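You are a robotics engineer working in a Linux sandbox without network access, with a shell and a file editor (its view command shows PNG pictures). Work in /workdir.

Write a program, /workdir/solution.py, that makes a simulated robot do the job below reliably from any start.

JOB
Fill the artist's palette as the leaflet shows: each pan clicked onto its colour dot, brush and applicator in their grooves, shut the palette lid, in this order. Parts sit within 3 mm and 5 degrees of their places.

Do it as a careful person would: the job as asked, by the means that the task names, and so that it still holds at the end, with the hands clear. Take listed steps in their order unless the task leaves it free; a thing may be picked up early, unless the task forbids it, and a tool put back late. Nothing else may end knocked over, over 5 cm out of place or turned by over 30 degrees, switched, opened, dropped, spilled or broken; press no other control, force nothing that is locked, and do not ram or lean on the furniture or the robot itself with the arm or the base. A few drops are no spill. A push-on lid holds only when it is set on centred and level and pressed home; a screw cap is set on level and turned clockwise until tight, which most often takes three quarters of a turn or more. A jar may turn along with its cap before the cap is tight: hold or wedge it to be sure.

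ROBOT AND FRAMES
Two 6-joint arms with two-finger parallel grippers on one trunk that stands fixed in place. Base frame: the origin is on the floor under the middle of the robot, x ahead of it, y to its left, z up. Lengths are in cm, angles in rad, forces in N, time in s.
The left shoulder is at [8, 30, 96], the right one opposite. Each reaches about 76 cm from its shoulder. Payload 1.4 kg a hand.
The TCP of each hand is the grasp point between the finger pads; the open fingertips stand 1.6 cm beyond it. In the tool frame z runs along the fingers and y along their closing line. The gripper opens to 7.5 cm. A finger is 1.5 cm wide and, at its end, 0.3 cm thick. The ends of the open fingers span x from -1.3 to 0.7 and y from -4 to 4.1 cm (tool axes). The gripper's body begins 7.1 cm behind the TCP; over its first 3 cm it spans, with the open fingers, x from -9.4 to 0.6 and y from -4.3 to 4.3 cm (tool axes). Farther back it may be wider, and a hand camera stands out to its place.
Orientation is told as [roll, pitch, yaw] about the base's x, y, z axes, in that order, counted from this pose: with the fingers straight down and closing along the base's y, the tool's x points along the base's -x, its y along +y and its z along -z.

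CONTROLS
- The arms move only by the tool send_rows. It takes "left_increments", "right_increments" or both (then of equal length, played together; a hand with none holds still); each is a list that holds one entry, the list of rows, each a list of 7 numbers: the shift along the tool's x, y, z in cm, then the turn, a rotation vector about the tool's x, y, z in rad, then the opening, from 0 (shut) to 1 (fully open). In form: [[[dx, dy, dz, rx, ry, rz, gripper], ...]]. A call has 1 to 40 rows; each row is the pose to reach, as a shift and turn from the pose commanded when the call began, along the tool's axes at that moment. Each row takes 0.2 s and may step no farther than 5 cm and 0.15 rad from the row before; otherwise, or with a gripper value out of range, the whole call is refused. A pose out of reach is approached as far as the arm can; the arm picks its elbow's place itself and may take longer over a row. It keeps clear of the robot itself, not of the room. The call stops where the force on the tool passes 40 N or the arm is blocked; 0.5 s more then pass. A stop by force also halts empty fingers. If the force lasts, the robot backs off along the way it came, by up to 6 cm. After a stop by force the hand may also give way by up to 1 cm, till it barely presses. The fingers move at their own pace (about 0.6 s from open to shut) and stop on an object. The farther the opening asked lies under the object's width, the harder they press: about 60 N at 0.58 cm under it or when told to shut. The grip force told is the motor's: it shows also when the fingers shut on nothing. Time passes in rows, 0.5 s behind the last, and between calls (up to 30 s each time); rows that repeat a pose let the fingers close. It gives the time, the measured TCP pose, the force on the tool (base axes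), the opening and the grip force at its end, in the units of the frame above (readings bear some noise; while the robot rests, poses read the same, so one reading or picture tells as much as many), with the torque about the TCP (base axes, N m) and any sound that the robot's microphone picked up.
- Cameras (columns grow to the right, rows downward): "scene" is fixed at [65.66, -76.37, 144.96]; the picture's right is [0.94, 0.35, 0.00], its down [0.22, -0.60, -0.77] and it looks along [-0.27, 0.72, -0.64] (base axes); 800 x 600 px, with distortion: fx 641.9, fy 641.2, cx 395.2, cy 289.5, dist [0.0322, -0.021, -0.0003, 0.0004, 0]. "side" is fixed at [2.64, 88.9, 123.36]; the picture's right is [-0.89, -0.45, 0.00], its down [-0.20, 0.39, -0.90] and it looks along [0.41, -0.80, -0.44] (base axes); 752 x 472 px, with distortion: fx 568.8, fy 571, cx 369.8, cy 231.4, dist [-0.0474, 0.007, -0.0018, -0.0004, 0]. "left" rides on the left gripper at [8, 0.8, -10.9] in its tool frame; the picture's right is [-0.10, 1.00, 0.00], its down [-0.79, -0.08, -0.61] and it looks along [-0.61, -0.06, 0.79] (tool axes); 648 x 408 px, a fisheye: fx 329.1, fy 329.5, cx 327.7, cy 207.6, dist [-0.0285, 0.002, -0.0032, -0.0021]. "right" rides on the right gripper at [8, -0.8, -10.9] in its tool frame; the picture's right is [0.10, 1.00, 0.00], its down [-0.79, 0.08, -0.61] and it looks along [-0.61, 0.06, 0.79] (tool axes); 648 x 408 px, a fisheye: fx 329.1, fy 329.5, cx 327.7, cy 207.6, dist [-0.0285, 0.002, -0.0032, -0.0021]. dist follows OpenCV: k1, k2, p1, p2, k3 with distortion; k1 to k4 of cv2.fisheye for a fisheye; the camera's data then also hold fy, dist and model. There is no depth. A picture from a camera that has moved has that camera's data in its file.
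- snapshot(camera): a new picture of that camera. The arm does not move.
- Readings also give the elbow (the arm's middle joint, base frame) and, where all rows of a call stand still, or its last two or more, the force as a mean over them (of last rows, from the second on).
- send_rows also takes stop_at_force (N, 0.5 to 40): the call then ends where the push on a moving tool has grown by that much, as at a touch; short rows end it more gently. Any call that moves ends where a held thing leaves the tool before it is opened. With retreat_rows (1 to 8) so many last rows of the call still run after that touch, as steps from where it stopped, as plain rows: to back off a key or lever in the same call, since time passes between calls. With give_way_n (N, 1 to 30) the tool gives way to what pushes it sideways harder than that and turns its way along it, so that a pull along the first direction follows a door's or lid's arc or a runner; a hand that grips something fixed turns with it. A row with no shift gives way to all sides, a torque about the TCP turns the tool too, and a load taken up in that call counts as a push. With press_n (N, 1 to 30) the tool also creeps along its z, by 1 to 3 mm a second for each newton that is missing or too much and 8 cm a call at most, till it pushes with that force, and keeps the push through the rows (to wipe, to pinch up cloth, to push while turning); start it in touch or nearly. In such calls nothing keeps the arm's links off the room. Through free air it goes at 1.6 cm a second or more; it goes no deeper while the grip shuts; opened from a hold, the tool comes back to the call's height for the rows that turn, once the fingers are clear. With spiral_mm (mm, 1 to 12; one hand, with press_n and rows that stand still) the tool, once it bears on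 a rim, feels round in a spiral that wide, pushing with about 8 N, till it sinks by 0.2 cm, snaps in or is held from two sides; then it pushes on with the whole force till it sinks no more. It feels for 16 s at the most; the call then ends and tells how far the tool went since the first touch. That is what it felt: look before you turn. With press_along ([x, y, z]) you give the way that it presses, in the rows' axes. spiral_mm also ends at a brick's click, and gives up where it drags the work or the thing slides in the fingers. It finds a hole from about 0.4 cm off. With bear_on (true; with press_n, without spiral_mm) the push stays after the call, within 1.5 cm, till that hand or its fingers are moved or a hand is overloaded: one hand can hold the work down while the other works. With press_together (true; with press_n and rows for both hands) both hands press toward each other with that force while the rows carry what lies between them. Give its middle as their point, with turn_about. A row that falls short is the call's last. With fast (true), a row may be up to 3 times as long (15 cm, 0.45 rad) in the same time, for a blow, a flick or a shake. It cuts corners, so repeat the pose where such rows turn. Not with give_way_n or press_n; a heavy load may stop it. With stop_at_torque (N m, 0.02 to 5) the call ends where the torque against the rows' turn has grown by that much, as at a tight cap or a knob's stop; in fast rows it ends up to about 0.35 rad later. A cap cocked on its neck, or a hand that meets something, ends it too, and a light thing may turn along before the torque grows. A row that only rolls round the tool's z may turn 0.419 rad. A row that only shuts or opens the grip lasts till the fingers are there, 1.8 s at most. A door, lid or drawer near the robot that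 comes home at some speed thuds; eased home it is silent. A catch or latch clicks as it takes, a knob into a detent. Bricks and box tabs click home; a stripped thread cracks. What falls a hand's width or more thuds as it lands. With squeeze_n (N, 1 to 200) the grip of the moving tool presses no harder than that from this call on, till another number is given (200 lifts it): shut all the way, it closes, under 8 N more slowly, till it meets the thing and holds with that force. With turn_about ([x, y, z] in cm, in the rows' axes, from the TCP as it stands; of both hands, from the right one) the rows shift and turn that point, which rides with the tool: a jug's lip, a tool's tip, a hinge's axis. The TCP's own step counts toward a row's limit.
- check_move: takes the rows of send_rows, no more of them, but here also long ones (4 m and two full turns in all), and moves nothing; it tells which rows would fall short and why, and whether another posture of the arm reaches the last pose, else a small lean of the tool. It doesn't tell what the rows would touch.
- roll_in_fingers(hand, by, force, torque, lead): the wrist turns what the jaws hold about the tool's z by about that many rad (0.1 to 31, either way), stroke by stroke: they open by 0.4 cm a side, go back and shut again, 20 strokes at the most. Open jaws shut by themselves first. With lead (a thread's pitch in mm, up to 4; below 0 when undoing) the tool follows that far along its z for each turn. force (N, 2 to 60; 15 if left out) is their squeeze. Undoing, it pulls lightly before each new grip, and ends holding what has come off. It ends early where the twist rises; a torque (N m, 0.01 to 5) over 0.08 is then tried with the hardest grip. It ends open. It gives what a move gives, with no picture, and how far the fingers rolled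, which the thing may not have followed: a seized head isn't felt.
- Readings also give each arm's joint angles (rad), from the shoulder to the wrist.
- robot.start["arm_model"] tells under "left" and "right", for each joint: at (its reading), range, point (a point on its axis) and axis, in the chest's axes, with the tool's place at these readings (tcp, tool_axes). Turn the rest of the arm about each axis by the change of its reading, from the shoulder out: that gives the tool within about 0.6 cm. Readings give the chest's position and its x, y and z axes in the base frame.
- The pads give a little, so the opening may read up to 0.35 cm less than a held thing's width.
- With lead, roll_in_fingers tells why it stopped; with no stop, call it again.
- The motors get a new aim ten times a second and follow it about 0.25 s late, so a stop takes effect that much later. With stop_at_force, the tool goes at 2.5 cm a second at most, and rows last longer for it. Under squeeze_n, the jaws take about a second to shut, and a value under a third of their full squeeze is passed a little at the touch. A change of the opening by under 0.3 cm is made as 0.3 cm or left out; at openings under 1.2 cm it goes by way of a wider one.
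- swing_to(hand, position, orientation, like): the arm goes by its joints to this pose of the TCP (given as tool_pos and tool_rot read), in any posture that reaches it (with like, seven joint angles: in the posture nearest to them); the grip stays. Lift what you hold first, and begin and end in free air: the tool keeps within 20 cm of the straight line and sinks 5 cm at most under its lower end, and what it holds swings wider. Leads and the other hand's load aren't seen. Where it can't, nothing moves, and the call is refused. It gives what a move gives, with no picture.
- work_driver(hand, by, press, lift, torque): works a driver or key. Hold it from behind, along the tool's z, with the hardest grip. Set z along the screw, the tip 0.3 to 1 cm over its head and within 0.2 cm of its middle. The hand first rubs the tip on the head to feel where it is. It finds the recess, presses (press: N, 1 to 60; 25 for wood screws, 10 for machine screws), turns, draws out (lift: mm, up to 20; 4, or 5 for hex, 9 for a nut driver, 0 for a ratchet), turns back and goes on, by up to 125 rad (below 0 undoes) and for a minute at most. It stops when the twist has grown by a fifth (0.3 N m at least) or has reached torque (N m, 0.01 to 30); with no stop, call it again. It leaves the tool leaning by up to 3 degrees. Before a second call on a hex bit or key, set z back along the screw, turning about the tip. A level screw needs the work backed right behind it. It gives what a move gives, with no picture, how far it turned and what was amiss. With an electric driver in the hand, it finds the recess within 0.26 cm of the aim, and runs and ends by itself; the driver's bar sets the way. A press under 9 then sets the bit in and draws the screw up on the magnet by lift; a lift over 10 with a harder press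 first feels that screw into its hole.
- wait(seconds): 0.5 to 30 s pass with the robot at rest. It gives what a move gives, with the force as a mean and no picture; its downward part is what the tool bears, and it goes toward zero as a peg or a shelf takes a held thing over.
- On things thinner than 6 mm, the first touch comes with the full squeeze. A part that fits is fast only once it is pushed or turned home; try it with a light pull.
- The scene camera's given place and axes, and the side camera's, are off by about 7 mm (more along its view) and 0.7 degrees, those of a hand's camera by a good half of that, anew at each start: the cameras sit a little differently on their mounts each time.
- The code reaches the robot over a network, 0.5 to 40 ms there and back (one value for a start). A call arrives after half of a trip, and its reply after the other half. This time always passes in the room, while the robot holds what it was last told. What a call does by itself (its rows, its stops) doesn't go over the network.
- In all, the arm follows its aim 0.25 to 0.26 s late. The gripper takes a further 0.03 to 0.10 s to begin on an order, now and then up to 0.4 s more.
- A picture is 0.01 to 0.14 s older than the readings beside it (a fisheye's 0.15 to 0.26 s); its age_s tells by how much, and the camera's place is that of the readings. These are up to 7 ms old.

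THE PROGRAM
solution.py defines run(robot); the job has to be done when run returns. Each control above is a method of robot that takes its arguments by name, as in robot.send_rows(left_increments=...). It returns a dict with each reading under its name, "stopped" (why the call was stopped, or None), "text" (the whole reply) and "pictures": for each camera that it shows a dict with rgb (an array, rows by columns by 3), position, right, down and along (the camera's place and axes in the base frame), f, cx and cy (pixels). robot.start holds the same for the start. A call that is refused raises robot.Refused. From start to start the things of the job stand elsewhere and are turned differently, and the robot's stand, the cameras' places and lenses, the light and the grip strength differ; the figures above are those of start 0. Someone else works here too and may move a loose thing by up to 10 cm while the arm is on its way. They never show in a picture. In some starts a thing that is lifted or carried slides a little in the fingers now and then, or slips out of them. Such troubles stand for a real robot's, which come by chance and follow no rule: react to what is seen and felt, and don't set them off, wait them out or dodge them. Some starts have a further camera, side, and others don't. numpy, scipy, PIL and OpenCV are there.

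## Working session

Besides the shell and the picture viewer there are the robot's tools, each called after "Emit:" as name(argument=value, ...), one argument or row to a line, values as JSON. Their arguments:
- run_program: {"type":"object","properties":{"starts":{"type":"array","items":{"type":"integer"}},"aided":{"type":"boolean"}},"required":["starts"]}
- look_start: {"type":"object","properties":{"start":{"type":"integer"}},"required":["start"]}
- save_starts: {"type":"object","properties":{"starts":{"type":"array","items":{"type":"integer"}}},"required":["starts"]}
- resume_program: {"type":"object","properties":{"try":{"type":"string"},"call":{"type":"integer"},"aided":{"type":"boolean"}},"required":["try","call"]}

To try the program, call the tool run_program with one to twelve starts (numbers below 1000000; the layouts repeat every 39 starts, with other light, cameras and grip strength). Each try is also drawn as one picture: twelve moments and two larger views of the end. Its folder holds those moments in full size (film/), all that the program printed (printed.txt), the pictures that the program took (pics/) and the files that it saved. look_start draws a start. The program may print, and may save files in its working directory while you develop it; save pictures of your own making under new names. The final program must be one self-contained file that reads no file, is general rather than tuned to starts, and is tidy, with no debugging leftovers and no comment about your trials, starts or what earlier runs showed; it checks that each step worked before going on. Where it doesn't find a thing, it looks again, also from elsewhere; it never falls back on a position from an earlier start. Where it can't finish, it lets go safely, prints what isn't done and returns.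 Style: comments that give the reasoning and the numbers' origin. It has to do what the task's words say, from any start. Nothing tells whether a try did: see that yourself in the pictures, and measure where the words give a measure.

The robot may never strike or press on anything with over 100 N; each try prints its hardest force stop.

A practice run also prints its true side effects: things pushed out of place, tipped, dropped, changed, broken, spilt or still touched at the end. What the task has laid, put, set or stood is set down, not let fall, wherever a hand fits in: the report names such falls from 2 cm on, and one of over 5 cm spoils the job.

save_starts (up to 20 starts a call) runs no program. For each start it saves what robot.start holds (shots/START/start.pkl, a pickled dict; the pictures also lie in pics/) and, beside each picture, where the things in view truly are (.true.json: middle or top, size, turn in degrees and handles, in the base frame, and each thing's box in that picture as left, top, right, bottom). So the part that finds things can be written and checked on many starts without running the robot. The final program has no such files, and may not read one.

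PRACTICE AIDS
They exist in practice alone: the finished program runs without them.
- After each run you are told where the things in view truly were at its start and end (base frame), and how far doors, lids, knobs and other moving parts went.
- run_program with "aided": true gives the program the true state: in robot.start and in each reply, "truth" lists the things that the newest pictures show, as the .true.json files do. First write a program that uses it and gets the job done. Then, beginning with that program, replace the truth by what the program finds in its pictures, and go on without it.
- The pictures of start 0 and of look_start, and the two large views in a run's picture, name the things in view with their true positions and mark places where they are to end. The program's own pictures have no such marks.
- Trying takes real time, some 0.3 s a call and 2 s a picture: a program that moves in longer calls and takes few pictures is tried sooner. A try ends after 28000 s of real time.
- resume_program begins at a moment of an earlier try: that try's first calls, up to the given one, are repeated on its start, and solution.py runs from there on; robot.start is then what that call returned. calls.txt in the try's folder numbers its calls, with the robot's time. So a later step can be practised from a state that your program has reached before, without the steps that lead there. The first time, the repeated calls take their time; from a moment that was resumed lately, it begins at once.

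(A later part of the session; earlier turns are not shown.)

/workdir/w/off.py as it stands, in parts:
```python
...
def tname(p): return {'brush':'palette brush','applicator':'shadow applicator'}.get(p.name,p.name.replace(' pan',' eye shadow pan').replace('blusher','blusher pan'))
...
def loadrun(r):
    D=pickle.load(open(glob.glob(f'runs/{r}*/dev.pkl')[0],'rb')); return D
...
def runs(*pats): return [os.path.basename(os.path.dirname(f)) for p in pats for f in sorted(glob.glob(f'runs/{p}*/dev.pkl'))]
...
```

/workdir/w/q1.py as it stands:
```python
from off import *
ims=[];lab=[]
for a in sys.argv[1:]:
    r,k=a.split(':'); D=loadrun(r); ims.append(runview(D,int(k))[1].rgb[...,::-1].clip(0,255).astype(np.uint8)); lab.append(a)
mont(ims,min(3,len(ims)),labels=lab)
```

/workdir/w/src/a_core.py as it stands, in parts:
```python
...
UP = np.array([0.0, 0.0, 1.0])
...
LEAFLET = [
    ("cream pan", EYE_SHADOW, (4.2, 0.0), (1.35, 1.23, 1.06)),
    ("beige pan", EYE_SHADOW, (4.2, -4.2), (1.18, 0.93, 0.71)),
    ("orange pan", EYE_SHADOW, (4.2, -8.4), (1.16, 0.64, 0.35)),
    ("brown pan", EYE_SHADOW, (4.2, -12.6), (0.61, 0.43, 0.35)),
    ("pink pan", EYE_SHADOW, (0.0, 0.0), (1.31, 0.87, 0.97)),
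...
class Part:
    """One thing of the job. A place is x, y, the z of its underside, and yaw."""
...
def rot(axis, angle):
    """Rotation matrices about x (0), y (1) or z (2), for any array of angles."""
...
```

```bash
cd /workdir; grep -E "picture|spot|released|align|SETBACK|pan:" runs/017_start80/dev.txt | sed -n '22,100p' | cut -c1-26 | tr -s ' ' | tr '\n' '|'; python w/q1.py 017_start91:21 017_start91:23 017_start91:22
```

```text
~ picture 21 t=201 real=1|cream pan: left [-19. -0.|~ picture 22 t=212 real=1|~ spot moved [ 0.06 0.14|~ picture 23 t=218 real=1|~ picture 24 t=225 real=1| align 0 err [ 0.16 -0.08|~ picture 25 t=241 real=1| align 1 err [ 0.01 -0.02|~ picture 26 t=246 real=1|~ released after 2: err [|~ picture 27 t=279 real=2|~ picture 28 t=283 real=2|beige pan: right [ 14. -23|~ picture 29 t=294 real=2|~ spot moved [-0.03 -0.15|~ picture 30 t=303 real=2|~ picture 31 t=332 real=2|~ picture 32 t=336 real=2|beige pan: right [-19. 15|~ picture 33 t=344 real=2| spot: beige pan not ther|~ picture 34 t=354 real=2|beige pan: right [-20. 6|~ picture 35 t=362 real=2|~ spot moved [-0.02 -0. |~ picture 36 t=367 real=2|~ picture 37 t=375 real=2| align 0 err [-0.09 -0. |~ picture 38 t=384 real=2| align 1 err [-0.06 -0.05|~ picture 39 t=400 real=2| align 2 err [-0.19 -0.03|~ picture 40 t=416 real=3| align 3 err [0.1 0.02 0|~ picture 41 t=419 real=3|~ released after 4: err [|orange pan: left [-10. 17|~ picture 42 t=441 real=3|~ spot moved [-0.08 0.06|~ picture 43 t=446 real=3|~ picture 44 t=454 real=3| align 0 err [ 0.13 0.11|~ picture 45 t=463 real=3|~ align 1 err [-0.05 0.0|~ picture 46 t=479 real=3|~ align 2 err [-0.08 0.0|~ picture 47 t=483 real=3| released after 3: err [ |SETBACK orange pan: it lie|orange pan: right [ 5. -9.|~ picture 48 t=500 real=3| spot: orange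 pan not the|SETBACK orange pan: it lie|SETBACK orange pan: it lie|SETBACK orange pan: it lie|SETBACK orange pan: it lie|SETBACK orange pan: it lie|brown pan: right [ 17. -38|~ picture 49 t=665 real=5| spot: brown pan not ther|~ picture 50 t=673 real=5|brown pan: right [ 17. -38|~ picture 51 t=680 real=5|~ spot moved [-0.19 -0.05|~ picture 52 t=689 real=5|~ picture 53 t=698 real=6| align 0 err [0.25 0.08 0|~ picture 54 t=710 real=6| align 1 err [-0.08 0.15|~ picture 55 t=726 real=6| align 2 err [ 0.02 -0. |~ picture 56 t=730 real=6| released after 3: err [0|SETBACK brown pan: it has |brown pan: right [ 5. -12|~ picture 57 t=748 real=6| spot: brown pan not ther|~ picture 58 t=758 real=6|
```

View /workdir/w/m.png

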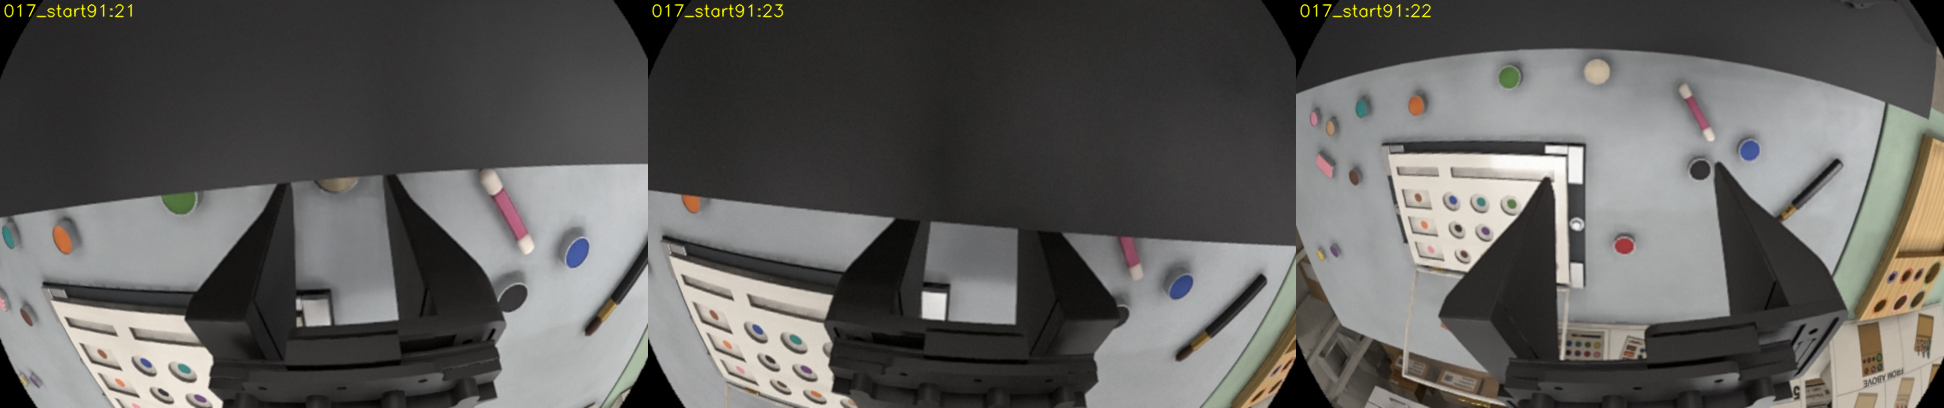

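```bash
cd /workdir; python w/q1.py 017_start80:{46,47,48,49,53,55,56,57,24}; grep -E "^origin" runs/017_start{91,80,88,114}/dev.txt
```

```text
runs/017_start91/dev.txt:origin [40.4   5.15 75.4 ]
runs/017_start80/dev.txt:origin [53.4   3.65 75.4 ]
runs/017_start88/dev.txt:origin [41.9  9.9 75.4]
runs/017_start114/dev.txt:origin [53.65 11.4  75.4 ]
```

View /workdir/w/m.png

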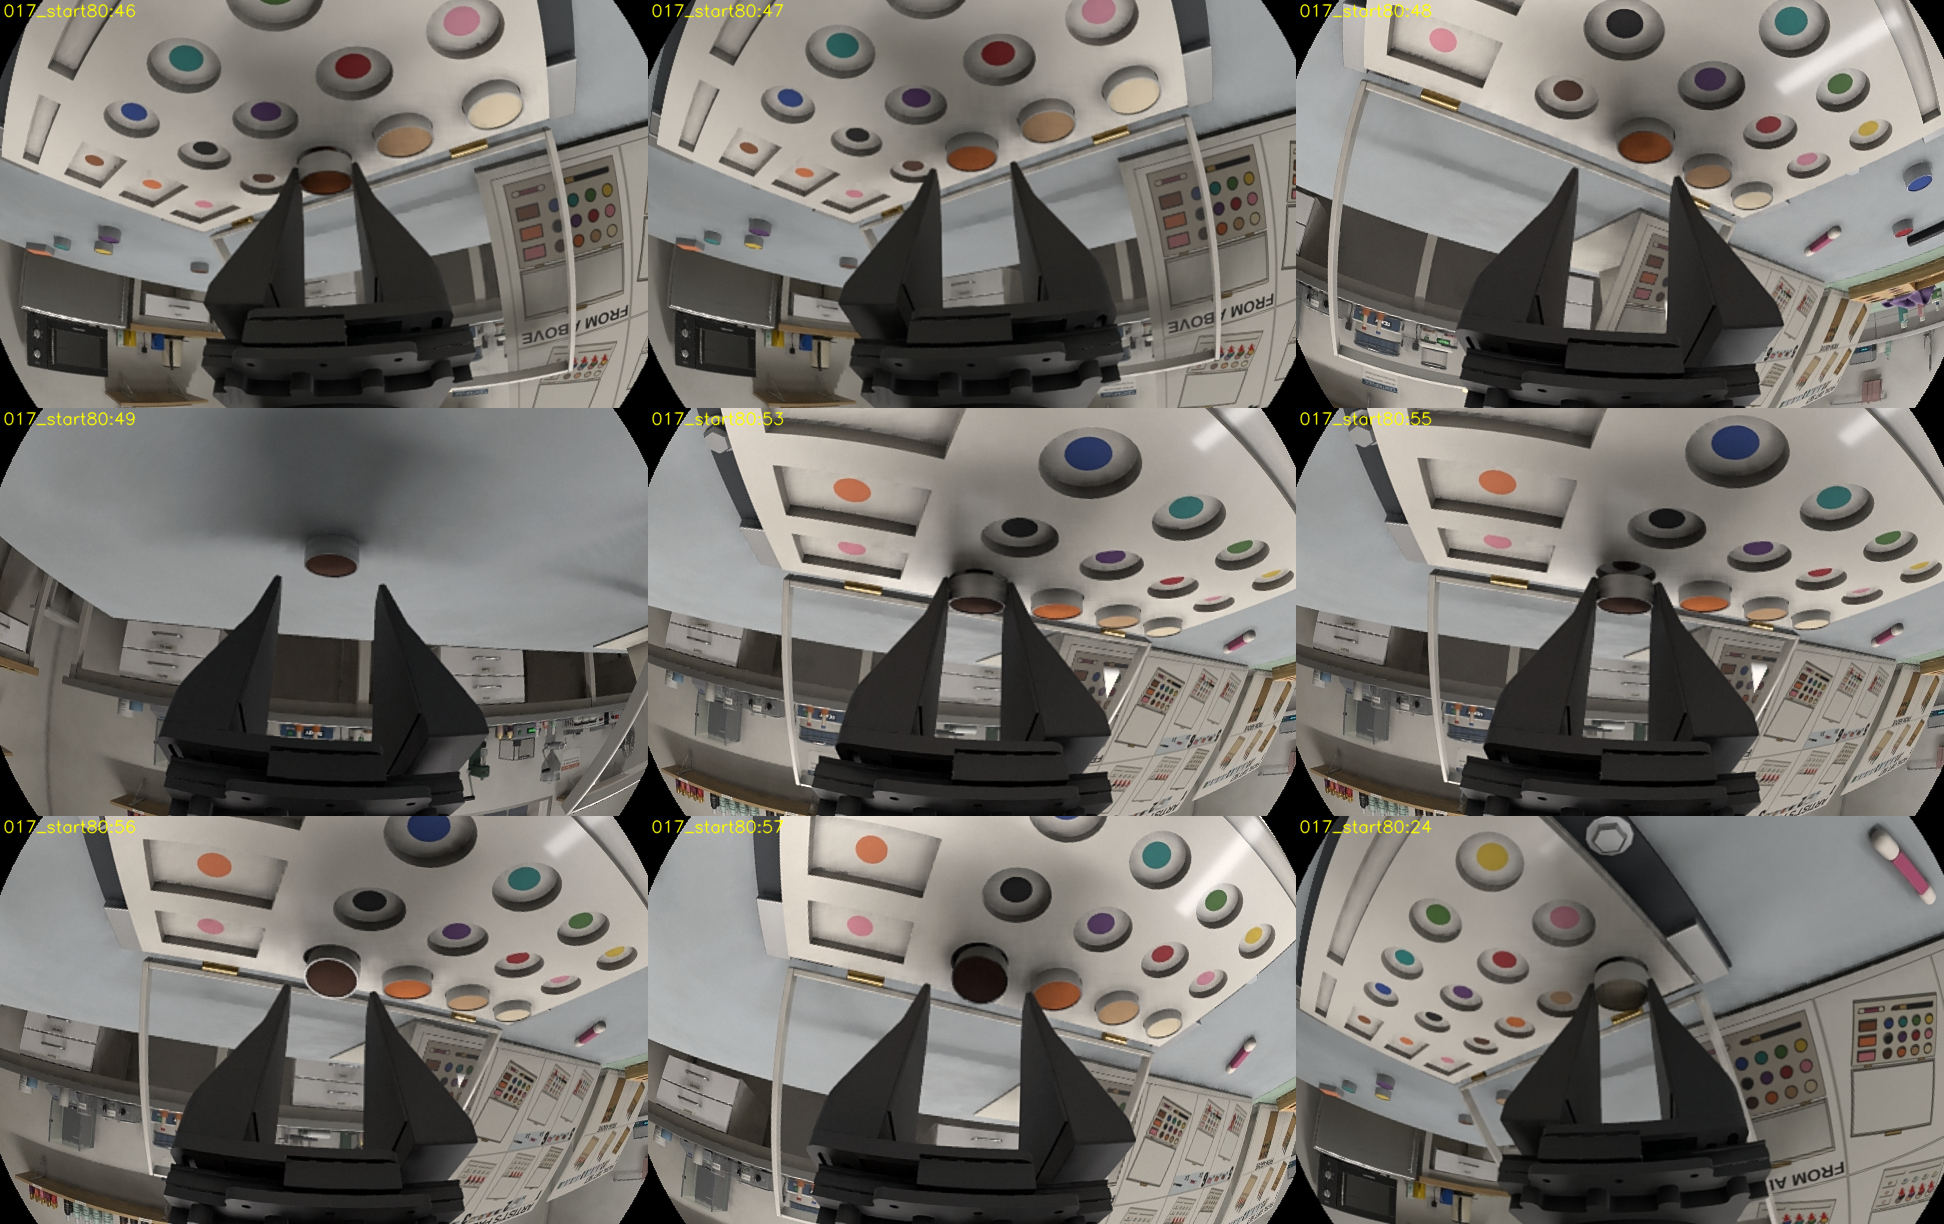

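```bash
cd /workdir; cat >> w/off.py <<'E'
def trueorigin(D):
    ps=[Part(*a) for a in LEAFLET]; d=[np.array(D['truth'][tname(p)]['centre'])-p.home[:3]-UP*p.kind.height/2 for p,(pl,done) in zip(ps,D['state']['parts']) if done and p.kind.pan and tname(p) in D['truth']]
    return np.median(d,0) if len(d)>2 else None
def heldrecs(*pats):
    for r in runs(*pats):
        D=loadrun(r); o=trueorigin(D)
        if o is None: continue
        for h in D['held']:
            if not h['truth']: continue
            L=D['log'][h['k']]; parts=[Part(*a) for a in LEAFLET]
            for p,(pl,done) in zip(parts,L['parts']): p.place,p.done=pl,done
            p=[p for p in parts if p.name==h['name']][0]
            yield r,D,h,L,parts,p,np.r_[np.array(h['truth']['centre'])-o-UP*p.kind.height/2,np.radians(h['truth']['yaw'])]
E
cat > w/q13.py <<'E'
from off import *
R=[]
for r,D,h,L,parts,p,t in heldrecs('014','017'):
    yaw=L['pose'][3]; f=lambda v:(v[:3]-t[:3])@rot(2,yaw)
    R.append((np.degrees(L['pose'][4]),p.kind.pan,*f(h['seen']),*f(h['expected']),*f(h['place']),h['truth']['tilt']))
R=np.array(R); print(h['truth'])
for a,b in ((-30,-5),(-5,5),(5,13),(13,20),(20,26),(26,32),(32,50)):
    m=(R[:,0]>a)&(R[:,0]<=b)&(R[:,1]>0)
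    if m.any(): print(a,b,m.sum(),'seen',R[m,2:5].mean(0),R[m,2:5].std(0),'| expected',R[m,5:8].mean(0),R[m,5:8].std(0),'| place',R[m,8:11].mean(0),R[m,8:11].std(0),'tilt',R[m,11].mean().round(1),R[m,11].max())
E
python w/q13.py; for s in 88 114; do grep -v "^~" runs/017_start$s/dev.txt | grep -v -E "^  cal|^model|resid|parts off: $|^search|align|share" | cut -c1-150 | tail -n +4 | grep -v "to home" ; done
```

```text
{'name': 'shadow applicator', 'centre': [35.2, -7.6, 76.2], 'size': [7.0, 1.1, 1.0], 'yaw': 90.0, 'tilt': 0, 'foot_top_z': [75.7, 76.7]}
-30 -5 47 seen [0.   0.02 0.03] [0.08 0.08 0.06] | expected [-0.09  0.12  0.05] [0.09 0.14 0.06] | place [-0.08  0.12  0.05] [0.09 0.14 0.06] tilt 0.4 3.0
-5 5 183 seen [-0.31  2.14  0.14] [4.91 7.32 0.47] | expected [-0.33  2.17  0.14] [4.9  7.35 0.48] | place [-0.31  2.17  0.12] [4.9  7.35 0.47] tilt 0.4 2.0
5 13 24 seen [0.05 0.01 0.  ] [0.11 0.06 0.06] | expected [0.07 0.08 0.01] [0.13 0.06 0.05] | place [ 0.1   0.08 -0.  ] [0.11 0.06 0.06] tilt 0.4 1.0
13 20 2 seen [0.11 0.01 0.01] [0.02 0.01 0.04] | expected [0.16 0.16 0.02] [0.03 0.02 0.02] | place [0.15 0.16 0.02] [0.04 0.02 0.02] tilt 0.0 0.0
20 26 18 seen [0.05 0.03 0.03] [0.11 0.05 0.09] | expected [0.09 0.14 0.02] [0.11 0.06 0.08] | place [0.1  0.14 0.02] [0.12 0.05 0.09] tilt 0.4 1.0
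26 32 22 seen [0.07 0.03 0.05] [0.14 0.05 0.07] | expected [0.13 0.11 0.04] [0.1  0.06 0.06] | place [0.15 0.11 0.03] [0.12 0.06 0.07] tilt 0.2 1.0
32 50 4 seen [-0.12  0.02  0.09] [0.01 0.03 0.03] | expected [-0.09  0.07  0.02] [0.05 0.03 0.05] | place [-0.11  0.06  0.01] [0.03 0.01 0.04] tilt 0.2 1.0
  push 16 heard snap proud 0.24
  push 16 heard snap proud 0.18
  push 16 heard snap proud 0.16
  push 16 heard snap proud 0.36
  push 16 heard snap proud 0.13
  push 16 heard snap proud 0.30
purple pan: right [ 23. -26.] tilt 45 skew 0.00 to [-3.89 10.18] t=568
  push 16 heard snap proud 0.15
  push 16 heard snap proud 0.15
lid 130 to 70: right [ 16.81 -20.75  10.58   1.54   0.89   3.38]
  clasp 76.2 score 0.29
green pan: right [18. -5.] tilt 48 skew 0.00 to [-13.95  20.19] t=853
lid 77 to 130: right [  4.22 -20.08  15.43   1.38   1.06   0.29]
  clasp 130.3 score 0.39
  push 16 heard snap proud 0.27
  push 16 heard snap proud 0.14
  push 8 heard  proud 0.39
SETBACK brush: it has not gone home, and stands 0.4 cm proud
brush: right [-8. -4.] tilt -3 skew 0.00 to [ -8.33 -35.67] t=1254
  push 8 heard  proud 0.12
  push 8 heard  proud 0.21
SETBACK applicator: it has not gone home, and stands 0.2 cm proud
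applicator: right [ -8. -18.] tilt -3 skew 0.00 to [-19.   -10.05] t=1434
  push 8 heard  proud 0.24
SETBACK applicator: it has not gone home, and stands 0.2 cm proud
applicator: right [ -8. -17.] tilt 0 skew 0.00 to [-19. -15.] t=1529
  push 8 heard  proud 0.15
inspect brush [0.  0.1 0.  0. ] 33.3
inspect applicator [ 0.   -0.02  0.    0.  ] 37.7
lid 130 to 70: left [14.6   1.14  7.94 -1.57  0.83 -3.43]
  clasp 78.0 score 0.29
lid 78 to 10: left [ 4.61  0.76 15.26 -0.92  0.89 -1.89]
HEARD thud t=1710.9
  clasp -1.0 score 0.34
END t=1718 real=1087 done 17 pictures 151
  push 16 heard snap proud 0.11
  push 16 heard  proud 0.61
STOP clock: 311.1
left_tool_pos: [21.71, 46.52, 99.48]
left_tool_rot: [0.028, 0.0, 0.852]
left_contact_force: [-0.7, 0.9, 0.3]
left_torque: [-0.03, 0.02, -0.04]
left_opening: 0.0
left_finger_force: 17.3
left_joint angles: [-0.799, 0.002, 0.0, 1.766, 1.375, 1.599, 0.052]
left_elbow: [7.4, 31.49, 122.4]
right_tool_pos: [57.31, 4.86, 77.04]
right_tool_rot: [0.005, -0.709, 0.503]
right_contact_force: [-4.4
SETBACK beige pan: the right arm did not get there: stopped in row 10 (right hand): the arm was blocked (hand on something outside); the commanded pos
beige pan: left [ 4. -4.] tilt 21 skew 0.00 to [-18.76  -0.14] t=264
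SETBACK beige pan: the fingers are 0.0 cm apart, not 2.6
SETBACK beige pan: the left arm did not get there: row 1 (row 1: the arm is stretched; short by 0.3 cm and 0.0 rad)
beige pan: left [ 5. -4.] tilt 24 skew 0.00 to [-18.86 -15.24] t=361
  push 16 heard snap proud 0.19
  push 16 heard snap proud 0.24
pink pan: right [ -8. -53.] tilt 0 skew 0.00 to [-19. -15.] t=636
  push 16 heard snap proud 0.24
lid 130 to 70: right [ 17.7  -19.98  11.64   1.05   1.34   0.16]
  clasp 72.2 score 0.78
purple pan: right rakes [ 13.68 -18.52  -0.7    0.76   0.94   1.1 ] by [-0.3  -2.99] lid 72
  raked, tip off [ 0.03  0.65 -0.15]
  part off [ 0.52 -2.04  0.    0.  ]
lid 72 to 130: right [  3.59 -20.12  13.39   1.05   1.54   0.1 ]
  clasp 128.5 score 0.38
purple pan: right [ 13. -25.] tilt 45 skew 0.00 to [-18.89  15.18] t=848
  push 16 heard snap proud 0.32
SETBACK yellow pan: it lies 0.8 cm off its well
yellow pan: left [-4.  1.] tilt 6 skew 0.00 to [-18.97 -15.1 ] t=1072
  spot moved [-0.41 -0.59 -0.21  0.  ] [vs truth [-0.03 -0.07 -0.11] tilt 0]
  push 16 heard snap proud 0.19
  push 16 heard snap proud 0.28
  push 16 heard snap proud 0.26
pink blusher: right [ -9. -35.] tilt 0 skew -0.00 to [-19. -10.] t=1479
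  push 16 heard snap proud 0.12
  push 16 heard snap proud 0.19
brown blusher: right [  9. -48.] tilt 24 skew -0.00 to [-18.81 -10.19] t=1649
  push 16 heard  proud 0.51
  push 23 heard  proud 0.52
SETBACK brown blusher: it has not gone home, and stands 0.5 cm proud
brown blusher: right [ -4. -19.] tilt 3 skew 0.00 to [-19.    -9.95] t=1781
  push 16 heard  proud 0.62
  push 23 heard  proud 0.56
SETBACK brown blusher: it has not gone home, and stands 0.6 cm proud
brown blusher: right [ -4. -18.] tilt 15 skew 0.00 to [-19.   -14.75] t=1859
  spot moved [-0.11 -0.5  -0.01 -0.01] [vs truth [-27.46  32.05   0.04] a83.4 tilt 0]
  push 16 heard  proud 0.49
  push 23 heard  proud 0.46
SETBACK brown blusher: it has not gone home, and stands 0.5 cm proud
brown blusher: right [ -4. -18.] tilt 3 skew 0.00 to [-18.95 -10.  ] t=1980
  spot moved [ 0.04  0.36 -0.48 -0.  ] [vs truth [-12.62  29.39   0.72] a-6.2 tilt 0]
brush: left [ 5. 37.] tilt 36 skew -0.00 to [-2.76 20.  ] t=1300
  push 8 heard  proud 0.20
SETBACK brush: it has not gone home, and stands 0.2 cm proud
brush: left [-8. -5.] tilt 12 skew 0.00 to [-19.8  15. ] t=2156
  spot moved [0.25 1.04 0.58 0.  ] [vs truth [0.16 0.79 0.83] a0.4 tilt 0]
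brush: left [-8. -3.] tilt 12 skew 0.00 to [-19.8  15. ] t=2166
  spot moved [ 0.06  0.6   0.41 -0.01] [vs truth [0.22 1.39 1.24] a-0.0 tilt 0]
SETBACK brush: the fingers are 0.0 cm apart, not 1.2
brush: left [-8. -3.] tilt 12 skew 0.00 to [-19.8  15. ] t=2177
SETBACK brush: the fingers are 0.0 cm apart, not 1.2
brush: left [-8. -2.] tilt -9 skew -0.00 to [-20.16  15.  ] t=2187
  spot moved [-0.06 -0.48  0.31 -0.  ] [vs truth [0.18 1.15 1.65] a-0.0 tilt 0]
SETBACK brush: the fingers are 0.0 cm apart, not 1.2
brush: left [-8. -3.] tilt -18 skew 0.00 to [-14.91  24.09] t=2199
brush: left [-8. -3.] tilt 0 skew 0.00 to [-5. 20.] t=2206
  spot moved [ 0.14  0.46 -0.19 -0.  ] [vs truth [0.24 1.43 1.67] a0.0 tilt 0]
SETBACK brush: the fingers are 0.0 cm apart, not 1.2
brush: left [-8. -3.] tilt 12 skew 0.00 to [-14.8  20. ] t=2222
SETBACK brush: the fingers are 0.0 cm apart, not 1.2
SETBACK stopped: the palette is not full
END t=2244 real=1407 done 15 pictures 192
```

```bash
cd /workdir && wc -l w/src/*.py && cat w/src/a_core.py
```

```text
   252 w/src/a_core.py
   329 w/src/b_vision.py
   223 w/src/c_detect.py
   222 w/src/d_arm.py
   404 w/src/e_plan.py
   580 w/src/f_job.py
     9 w/src/z_run.py
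  2019 total
"""Fill the artist's palette as its leaflet shows, then shut the lid.

The wells leave 0.6 mm of room round a pan, while the fingertips lie up to 2 cm
from where the joints say. So each arm is first calibrated against the palette
with its own camera, and every part is then steered over its well in pictures
that show both. A pan snaps audibly only in its own well: that is the check.

Lengths are in cm, angles in rad. Places are in the palette's frame: the origin
is the middle of the pink well on the top face, x points from the grooves to the
hinge, y to the left, z up. Sizes of the things and of the hand were measured in
the cameras' pictures unless another source is named.
"""
from copy import copy
from dataclasses import dataclass
from itertools import product

import cv2
import numpy as np
from scipy.optimize import least_squares, linear_sum_assignment
from scipy.spatial.transform import Rotation

UP = np.array([0.0, 0.0, 1.0])


class Setback(Exception):
    """A step did not work; the message says what was seen or felt."""


# ------------------------------------------------------------------ the things

TABLE_Z = -1.4
TABLE = (-24.0, 36.0, -65.0, 42.5)      # x from, x to, y from, y to
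PLATE = (-10.55, 7.05, -22.3, 2.73)     # the palette's white top face
FIXTURE = (-11.8, 7.5, -23.8, 4.2)      # the dark nest that holds the palette
WELL_DEPTH = 0.5
ON_PALETTE_Z = -0.25                    # a stray part lies on the face, in a well, or askew between
DOT_RADIUS, DOT_Z = 0.62, -0.455
HINGE = np.array([7.3, np.mean(PLATE[2:]), 0.1])                # its middle
LID_LENGTH, LID_WIDTH, LID_THICKNESS = 17.85, PLATE[3] - PLATE[2], 1.1
CLASP = np.array([-18.35, 0, 1.0])      # the gold tab's middle, from the hinge, with the lid shut
LID_OPEN = np.radians(130)              # where the open lid rests on its stop
LID_WIDE = np.radians(108)              # from here on it is out of the way at the wells
LID_STAYS = np.radians([100, 85, 73])   # the hinge's friction holds it from 55 to 120 degrees
LID_START = LID_STAYS[1]                # a stroke down from here and back leaves it standing
LID_LOW = np.radians(14)                # borne by a finger, it lets the other hand pass over
LEAFLET_LEAN = np.radians(30)


@dataclass(frozen=True)
class Shape:
    """A footprint: a rectangle, or a disc. Its x runs along the length."""
    length: float
    width: float
    round: bool = False
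    shift: float = 0.0                  # of its middle along x

    def distance(self, xy):
        """Signed distance of points, given in the shape's axes, from its edge."""
        x, y = xy[..., 0] - self.shift, xy[..., 1]
        if self.round:
            return np.hypot(x, y) - self.width / 2
        dx, dy = np.abs(x) - self.length / 2, np.abs(y) - self.width / 2
        outside = np.hypot(np.maximum(dx, 0), np.maximum(dy, 0))
        return outside + np.minimum(np.maximum(dx, dy), 0)

    def outline(self, spacing=0.3, grow=0.0):
        """Points along the edge and their outward normals, both with z = 0."""
        a, b = self.length / 2 + grow, self.width / 2 + grow
        if self.round:
            t = np.linspace(0, 2 * np.pi, max(8, int(2 * np.pi * b / spacing)), endpoint=False)
            normals = np.stack([np.cos(t), np.sin(t), 0 * t], 1)
            return normals * b, normals
        points, normals = [], []
        for (nx, ny), out, half in (((1, 0), a, b), ((-1, 0), a, b), ((0, 1), b, a), ((0, -1), b, a)):
            count = max(3, int(2 * half / spacing))
            for t in np.linspace(-half, half, count + 2)[1:-1]:
                points.append((self.shift + nx * out - ny * t, ny * out + nx * t, 0))
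                normals.append((nx, ny, 0))
        return np.array(points, float), np.array(normals, float)


@dataclass(frozen=True)
class Kind:
    body: Shape
    height: float
    face: Shape                         # the evenly coloured area that is tracked
    well: Shape
    gloss: float                        # by how much (log) the lamps may brighten the face
    band: tuple = ()                    # a stick's most vivid stretch: from, to, and its colour change

    @property
    def pan(self):
        """Pans have a metal rim, a colour dot and a snap; the two sticks just lie in their grooves."""
        return not self.band

    @property
    def lever(self):
        """How far an error in yaw moves its ends, per rad."""
        return 0.0 if self.body.round else self.body.length / 2


EYE_SHADOW = Kind(Shape(2.6, 2.6, True), 1.1, Shape(2.4, 2.4, True), Shape(2.72, 2.72, True), 0.04)
BLUSHER = Kind(Shape(4.8, 2.7), 1.1, Shape(4.6, 2.5), Shape(4.92, 2.82), 0.04)
BRUSH = Kind(Shape(13.0, 1.2), 1.2, Shape(8.6, 1.2, shift=-2.2), Shape(13.3, 1.36), 0.6,
             band=(2.08, 4.38, (0.5, 0.5, -1)))                   # the gold ferrule
APPLICATOR = Kind(Shape(7.0, 1.1), 0.95, Shape(4.0, 0.9), Shape(7.3, 1.26), 0.2,
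                  band=(-2.0, 2.0, (1, -1, 0)))                 # the pink handle

# The leaflet's order, each with its well's middle and its colour as red, green
# and blue over those of the grey table, which cancels light and colour cast.
LEAFLET = [
    ("cream pan", EYE_SHADOW, (4.2, 0.0), (1.35, 1.23, 1.06)),
    ("beige pan", EYE_SHADOW, (4.2, -4.2), (1.18, 0.93, 0.71)),
    ("orange pan", EYE_SHADOW, (4.2, -8.4), (1.16, 0.64, 0.35)),
    ("brown pan", EYE_SHADOW, (4.2, -12.6), (0.61, 0.43, 0.35)),
    ("pink pan", EYE_SHADOW, (0.0, 0.0), (1.31, 0.87, 0.97)),
    ("red pan", EYE_SHADOW, (0.0, -4.2), (0.97, 0.35, 0.37)),
    ("purple pan", EYE_SHADOW, (0.0, -8.4), (0.65, 0.44, 0.72)),
    ("black pan", EYE_SHADOW, (0.0, -12.6), (0.33, 0.32, 0.31)),
    ("yellow pan", EYE_SHADOW, (-4.2, 0.0), (1.31, 1.09, 0.42)),
    ("green pan", EYE_SHADOW, (-4.2, -4.2), (0.52, 0.72, 0.40)),
    ("teal pan", EYE_SHADOW, (-4.2, -8.4), (0.34, 0.78, 0.76)),
    ("blue pan", EYE_SHADOW, (-4.2, -12.6), (0.38, 0.48, 0.84)),
    ("pink blusher", BLUSHER, (4.2, -18.5), (1.39, 0.91, 0.97)),
    ("orange blusher", BLUSHER, (0.0, -18.5), (1.28, 0.78, 0.55)),
    ("brown blusher", BLUSHER, (-4.2, -18.5), (0.92, 0.59, 0.43)),
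    ("brush", BRUSH, (-8.19, -5.3), (0.32, 0.30, 0.30)),
    ("applicator", APPLICATOR, (-8.19, -17.5), (1.02, 0.52, 0.68)),
]
STICK_ROUNDING = 0.3
HOME_YAW = -np.pi / 2                   # long parts lie along y, the brush's head to the right


class Part:
    """One thing of the job. A place is x, y, the z of its underside, and yaw."""

    def __init__(self, name, kind, well, colour):
        self.name, self.kind, self.colour = name, kind, np.array(colour)
        self.home = np.array([*well, -WELL_DEPTH, HOME_YAW])
        self.place = None               # where it was last seen
        self.done = False


# -------------------------------------------------------------------- geometry

def rot(axis, angle):
    """Rotation matrices about x (0), y (1) or z (2), for any array of angles."""
    angle = np.asarray(angle, float)
    i, j = (axis + 1) % 3, (axis + 2) % 3
    m = np.zeros(angle.shape + (3, 3))
    m[..., axis, axis] = 1
    m[..., i, i] = m[..., j, j] = np.cos(angle)
    m[..., j, i], m[..., i, j] = np.sin(angle), -np.sin(angle)
    return m


def turn_matrix(vector):
    return Rotation.from_rotvec(vector).as_matrix()


def turn_vector(matrix):
    return Rotation.from_matrix(matrix).as_rotvec()


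def unit(v):
    return v / (np.linalg.norm(v, axis=-1, keepdims=True) + 1e-12)


def wrap(angle, period=2 * np.pi):
    return (angle + period / 2) % period - period / 2


def put(points, place, height=0.0):
    """Points given in a part's axes, when the part lies at this place."""
    return points @ rot(2, place[3]).T + place[:3] + height * UP


def carried(thing, before, after):
    """A place or a pose after the shift and the turn about z that take before to after."""
    turn = after[3] - before[3]
    return np.r_[after[:3] + rot(2, turn) @ (thing[:3] - before[:3]), thing[3] + turn, thing[4:]]


def distance_to(shape, place, points):
    """Signed distance, seen from above, of points from a footprint at a place."""
    return shape.distance((points[..., :2] - place[:2]) @ rot(2, place[3])[:2, :2])


def within(area, points, grow=0.0):
    x, y = points[..., 0], points[..., 1]
    return (x > area[0] - grow) & (x < area[1] + grow) & (y > area[2] - grow) & (y < area[3] + grow)


# The links, from robot.start["arm_model"]: a base joint about z, three joints
# that pitch in one plane, then a joint across the hand and the roll about it.
BASES = {"left": np.array([6.0, 30.0, 96.0]), "right": np.array([6.0, -30.0, 96.0])}
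SHOULDER, UPPER_ARM, FOREARM, FOREARM_BEND, WRIST_LINK = 2.0, 26.4, 25.22, 0.24, 7.4
WRIST = np.array([-4.4, 0.0, -16.63])   # where the last two axes cross, in tool axes
# The elbow's own stop is nearer to straight, but the arm trails its command
# by centimetres once that joint is under 0.55 rad.
JOINT_LOW = np.array([-2.5, -1.5, 0.55, -1.536, -1.536, -2.059])
JOINT_HIGH = np.array([2.5, 2.05, 3.05, 1.536, 1.536, 2.059])
FINGERS_DOWN = np.diag([-1.0, 1.0, -1.0])


def link_pitches(q):
    """Angles from the vertical of the upper arm, the forearm and the wrist link."""
    return q[..., 1], q[..., 1] + q[..., 2] - FOREARM_BEND, q[..., 1] + q[..., 2] + q[..., 3]


def forward(q):
    """The TCP's place from the arm's base, and the tool's axes, for joint angles."""
    a, b, c = link_pitches(q)
    out = SHOULDER + UPPER_ARM * np.sin(a) + FOREARM * np.sin(b) + WRIST_LINK * np.sin(c)
    up = UPPER_ARM * np.cos(a) + FOREARM * np.cos(b) + WRIST_LINK * np.cos(c)
    axes = rot(2, q[..., 0]) @ rot(1, c) @ rot(0, q[..., 4]) @ rot(2, q[..., 5])
    wrist = np.stack([out * np.cos(q[..., 0]), out * np.sin(q[..., 0]), up], -1)
    return wrist - axes @ WRIST, axes


def inverse(tcp, axes):
    """Joint angles, elbow up. Beyond reach the elbow comes out under its limit."""
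    wrist = tcp + axes @ WRIST
    heading = np.arctan2(wrist[..., 1], wrist[..., 0])
    m = rot(2, -heading) @ axes
    pitch = np.arctan2(m[..., 0, 2], m[..., 2, 2]) % (2 * np.pi)
    across = -np.arcsin(np.clip(m[..., 1, 2], -1, 1))
    roll = np.arctan2(m[..., 1, 0], m[..., 1, 1])
    out = np.hypot(wrist[..., 0], wrist[..., 1]) - SHOULDER - WRIST_LINK * np.sin(pitch)
    up = wrist[..., 2] - WRIST_LINK * np.cos(pitch)
    cosine = (out ** 2 + up ** 2 - UPPER_ARM ** 2 - FOREARM ** 2) / (2 * UPPER_ARM * FOREARM)
    bend = np.arccos(np.clip(cosine, -1, 1))
    shoulder = np.arctan2(out, up) - np.arctan2(FOREARM * np.sin(bend), UPPER_ARM + FOREARM * np.cos(bend))
    elbow = bend + FOREARM_BEND
    return np.stack([heading, shoulder, elbow, pitch - shoulder - elbow, across, roll], -1)


# A finger's cross sections from the tip back: z, x of its slanted edge, thickness.
# Its straight edge, on the camera's side, lies at x = 0.65 and ends in a corner at x = 0.5.
TIP_CORNER = 0.5
FINGER = np.array([(1.6, -0.5, 0.3), (-1.2, -3.6, 1.0), (-2.9, -5.5, 1.8), (-5.0, -9.6, 2.7), (-6.5, -9.6, 2.9)])
RAIL = np.array([(x, y, z) for x in (-9.4, 0.6) for y in (-4.8, 4.8) for z in (-6.5, -9.0)])


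def finger_pieces(opening):
    """Corners of convex pieces that make up the two fingers, in tool axes."""
    rings = [[(0.65, 0, z), (0.65, thick, z), (x, 0.3, z), (x, 0, z)] for z, x, thick in FINGER]
    rings[0][:2] = [(TIP_CORNER, 0, 1.6), (TIP_CORNER, 0.3, 1.6)]
    pieces = np.array([a + b for a, b in zip(rings, rings[1:])]) + [0, opening / 2, 0]
    return np.concatenate([pieces, pieces * [1, -1, 1]])
```

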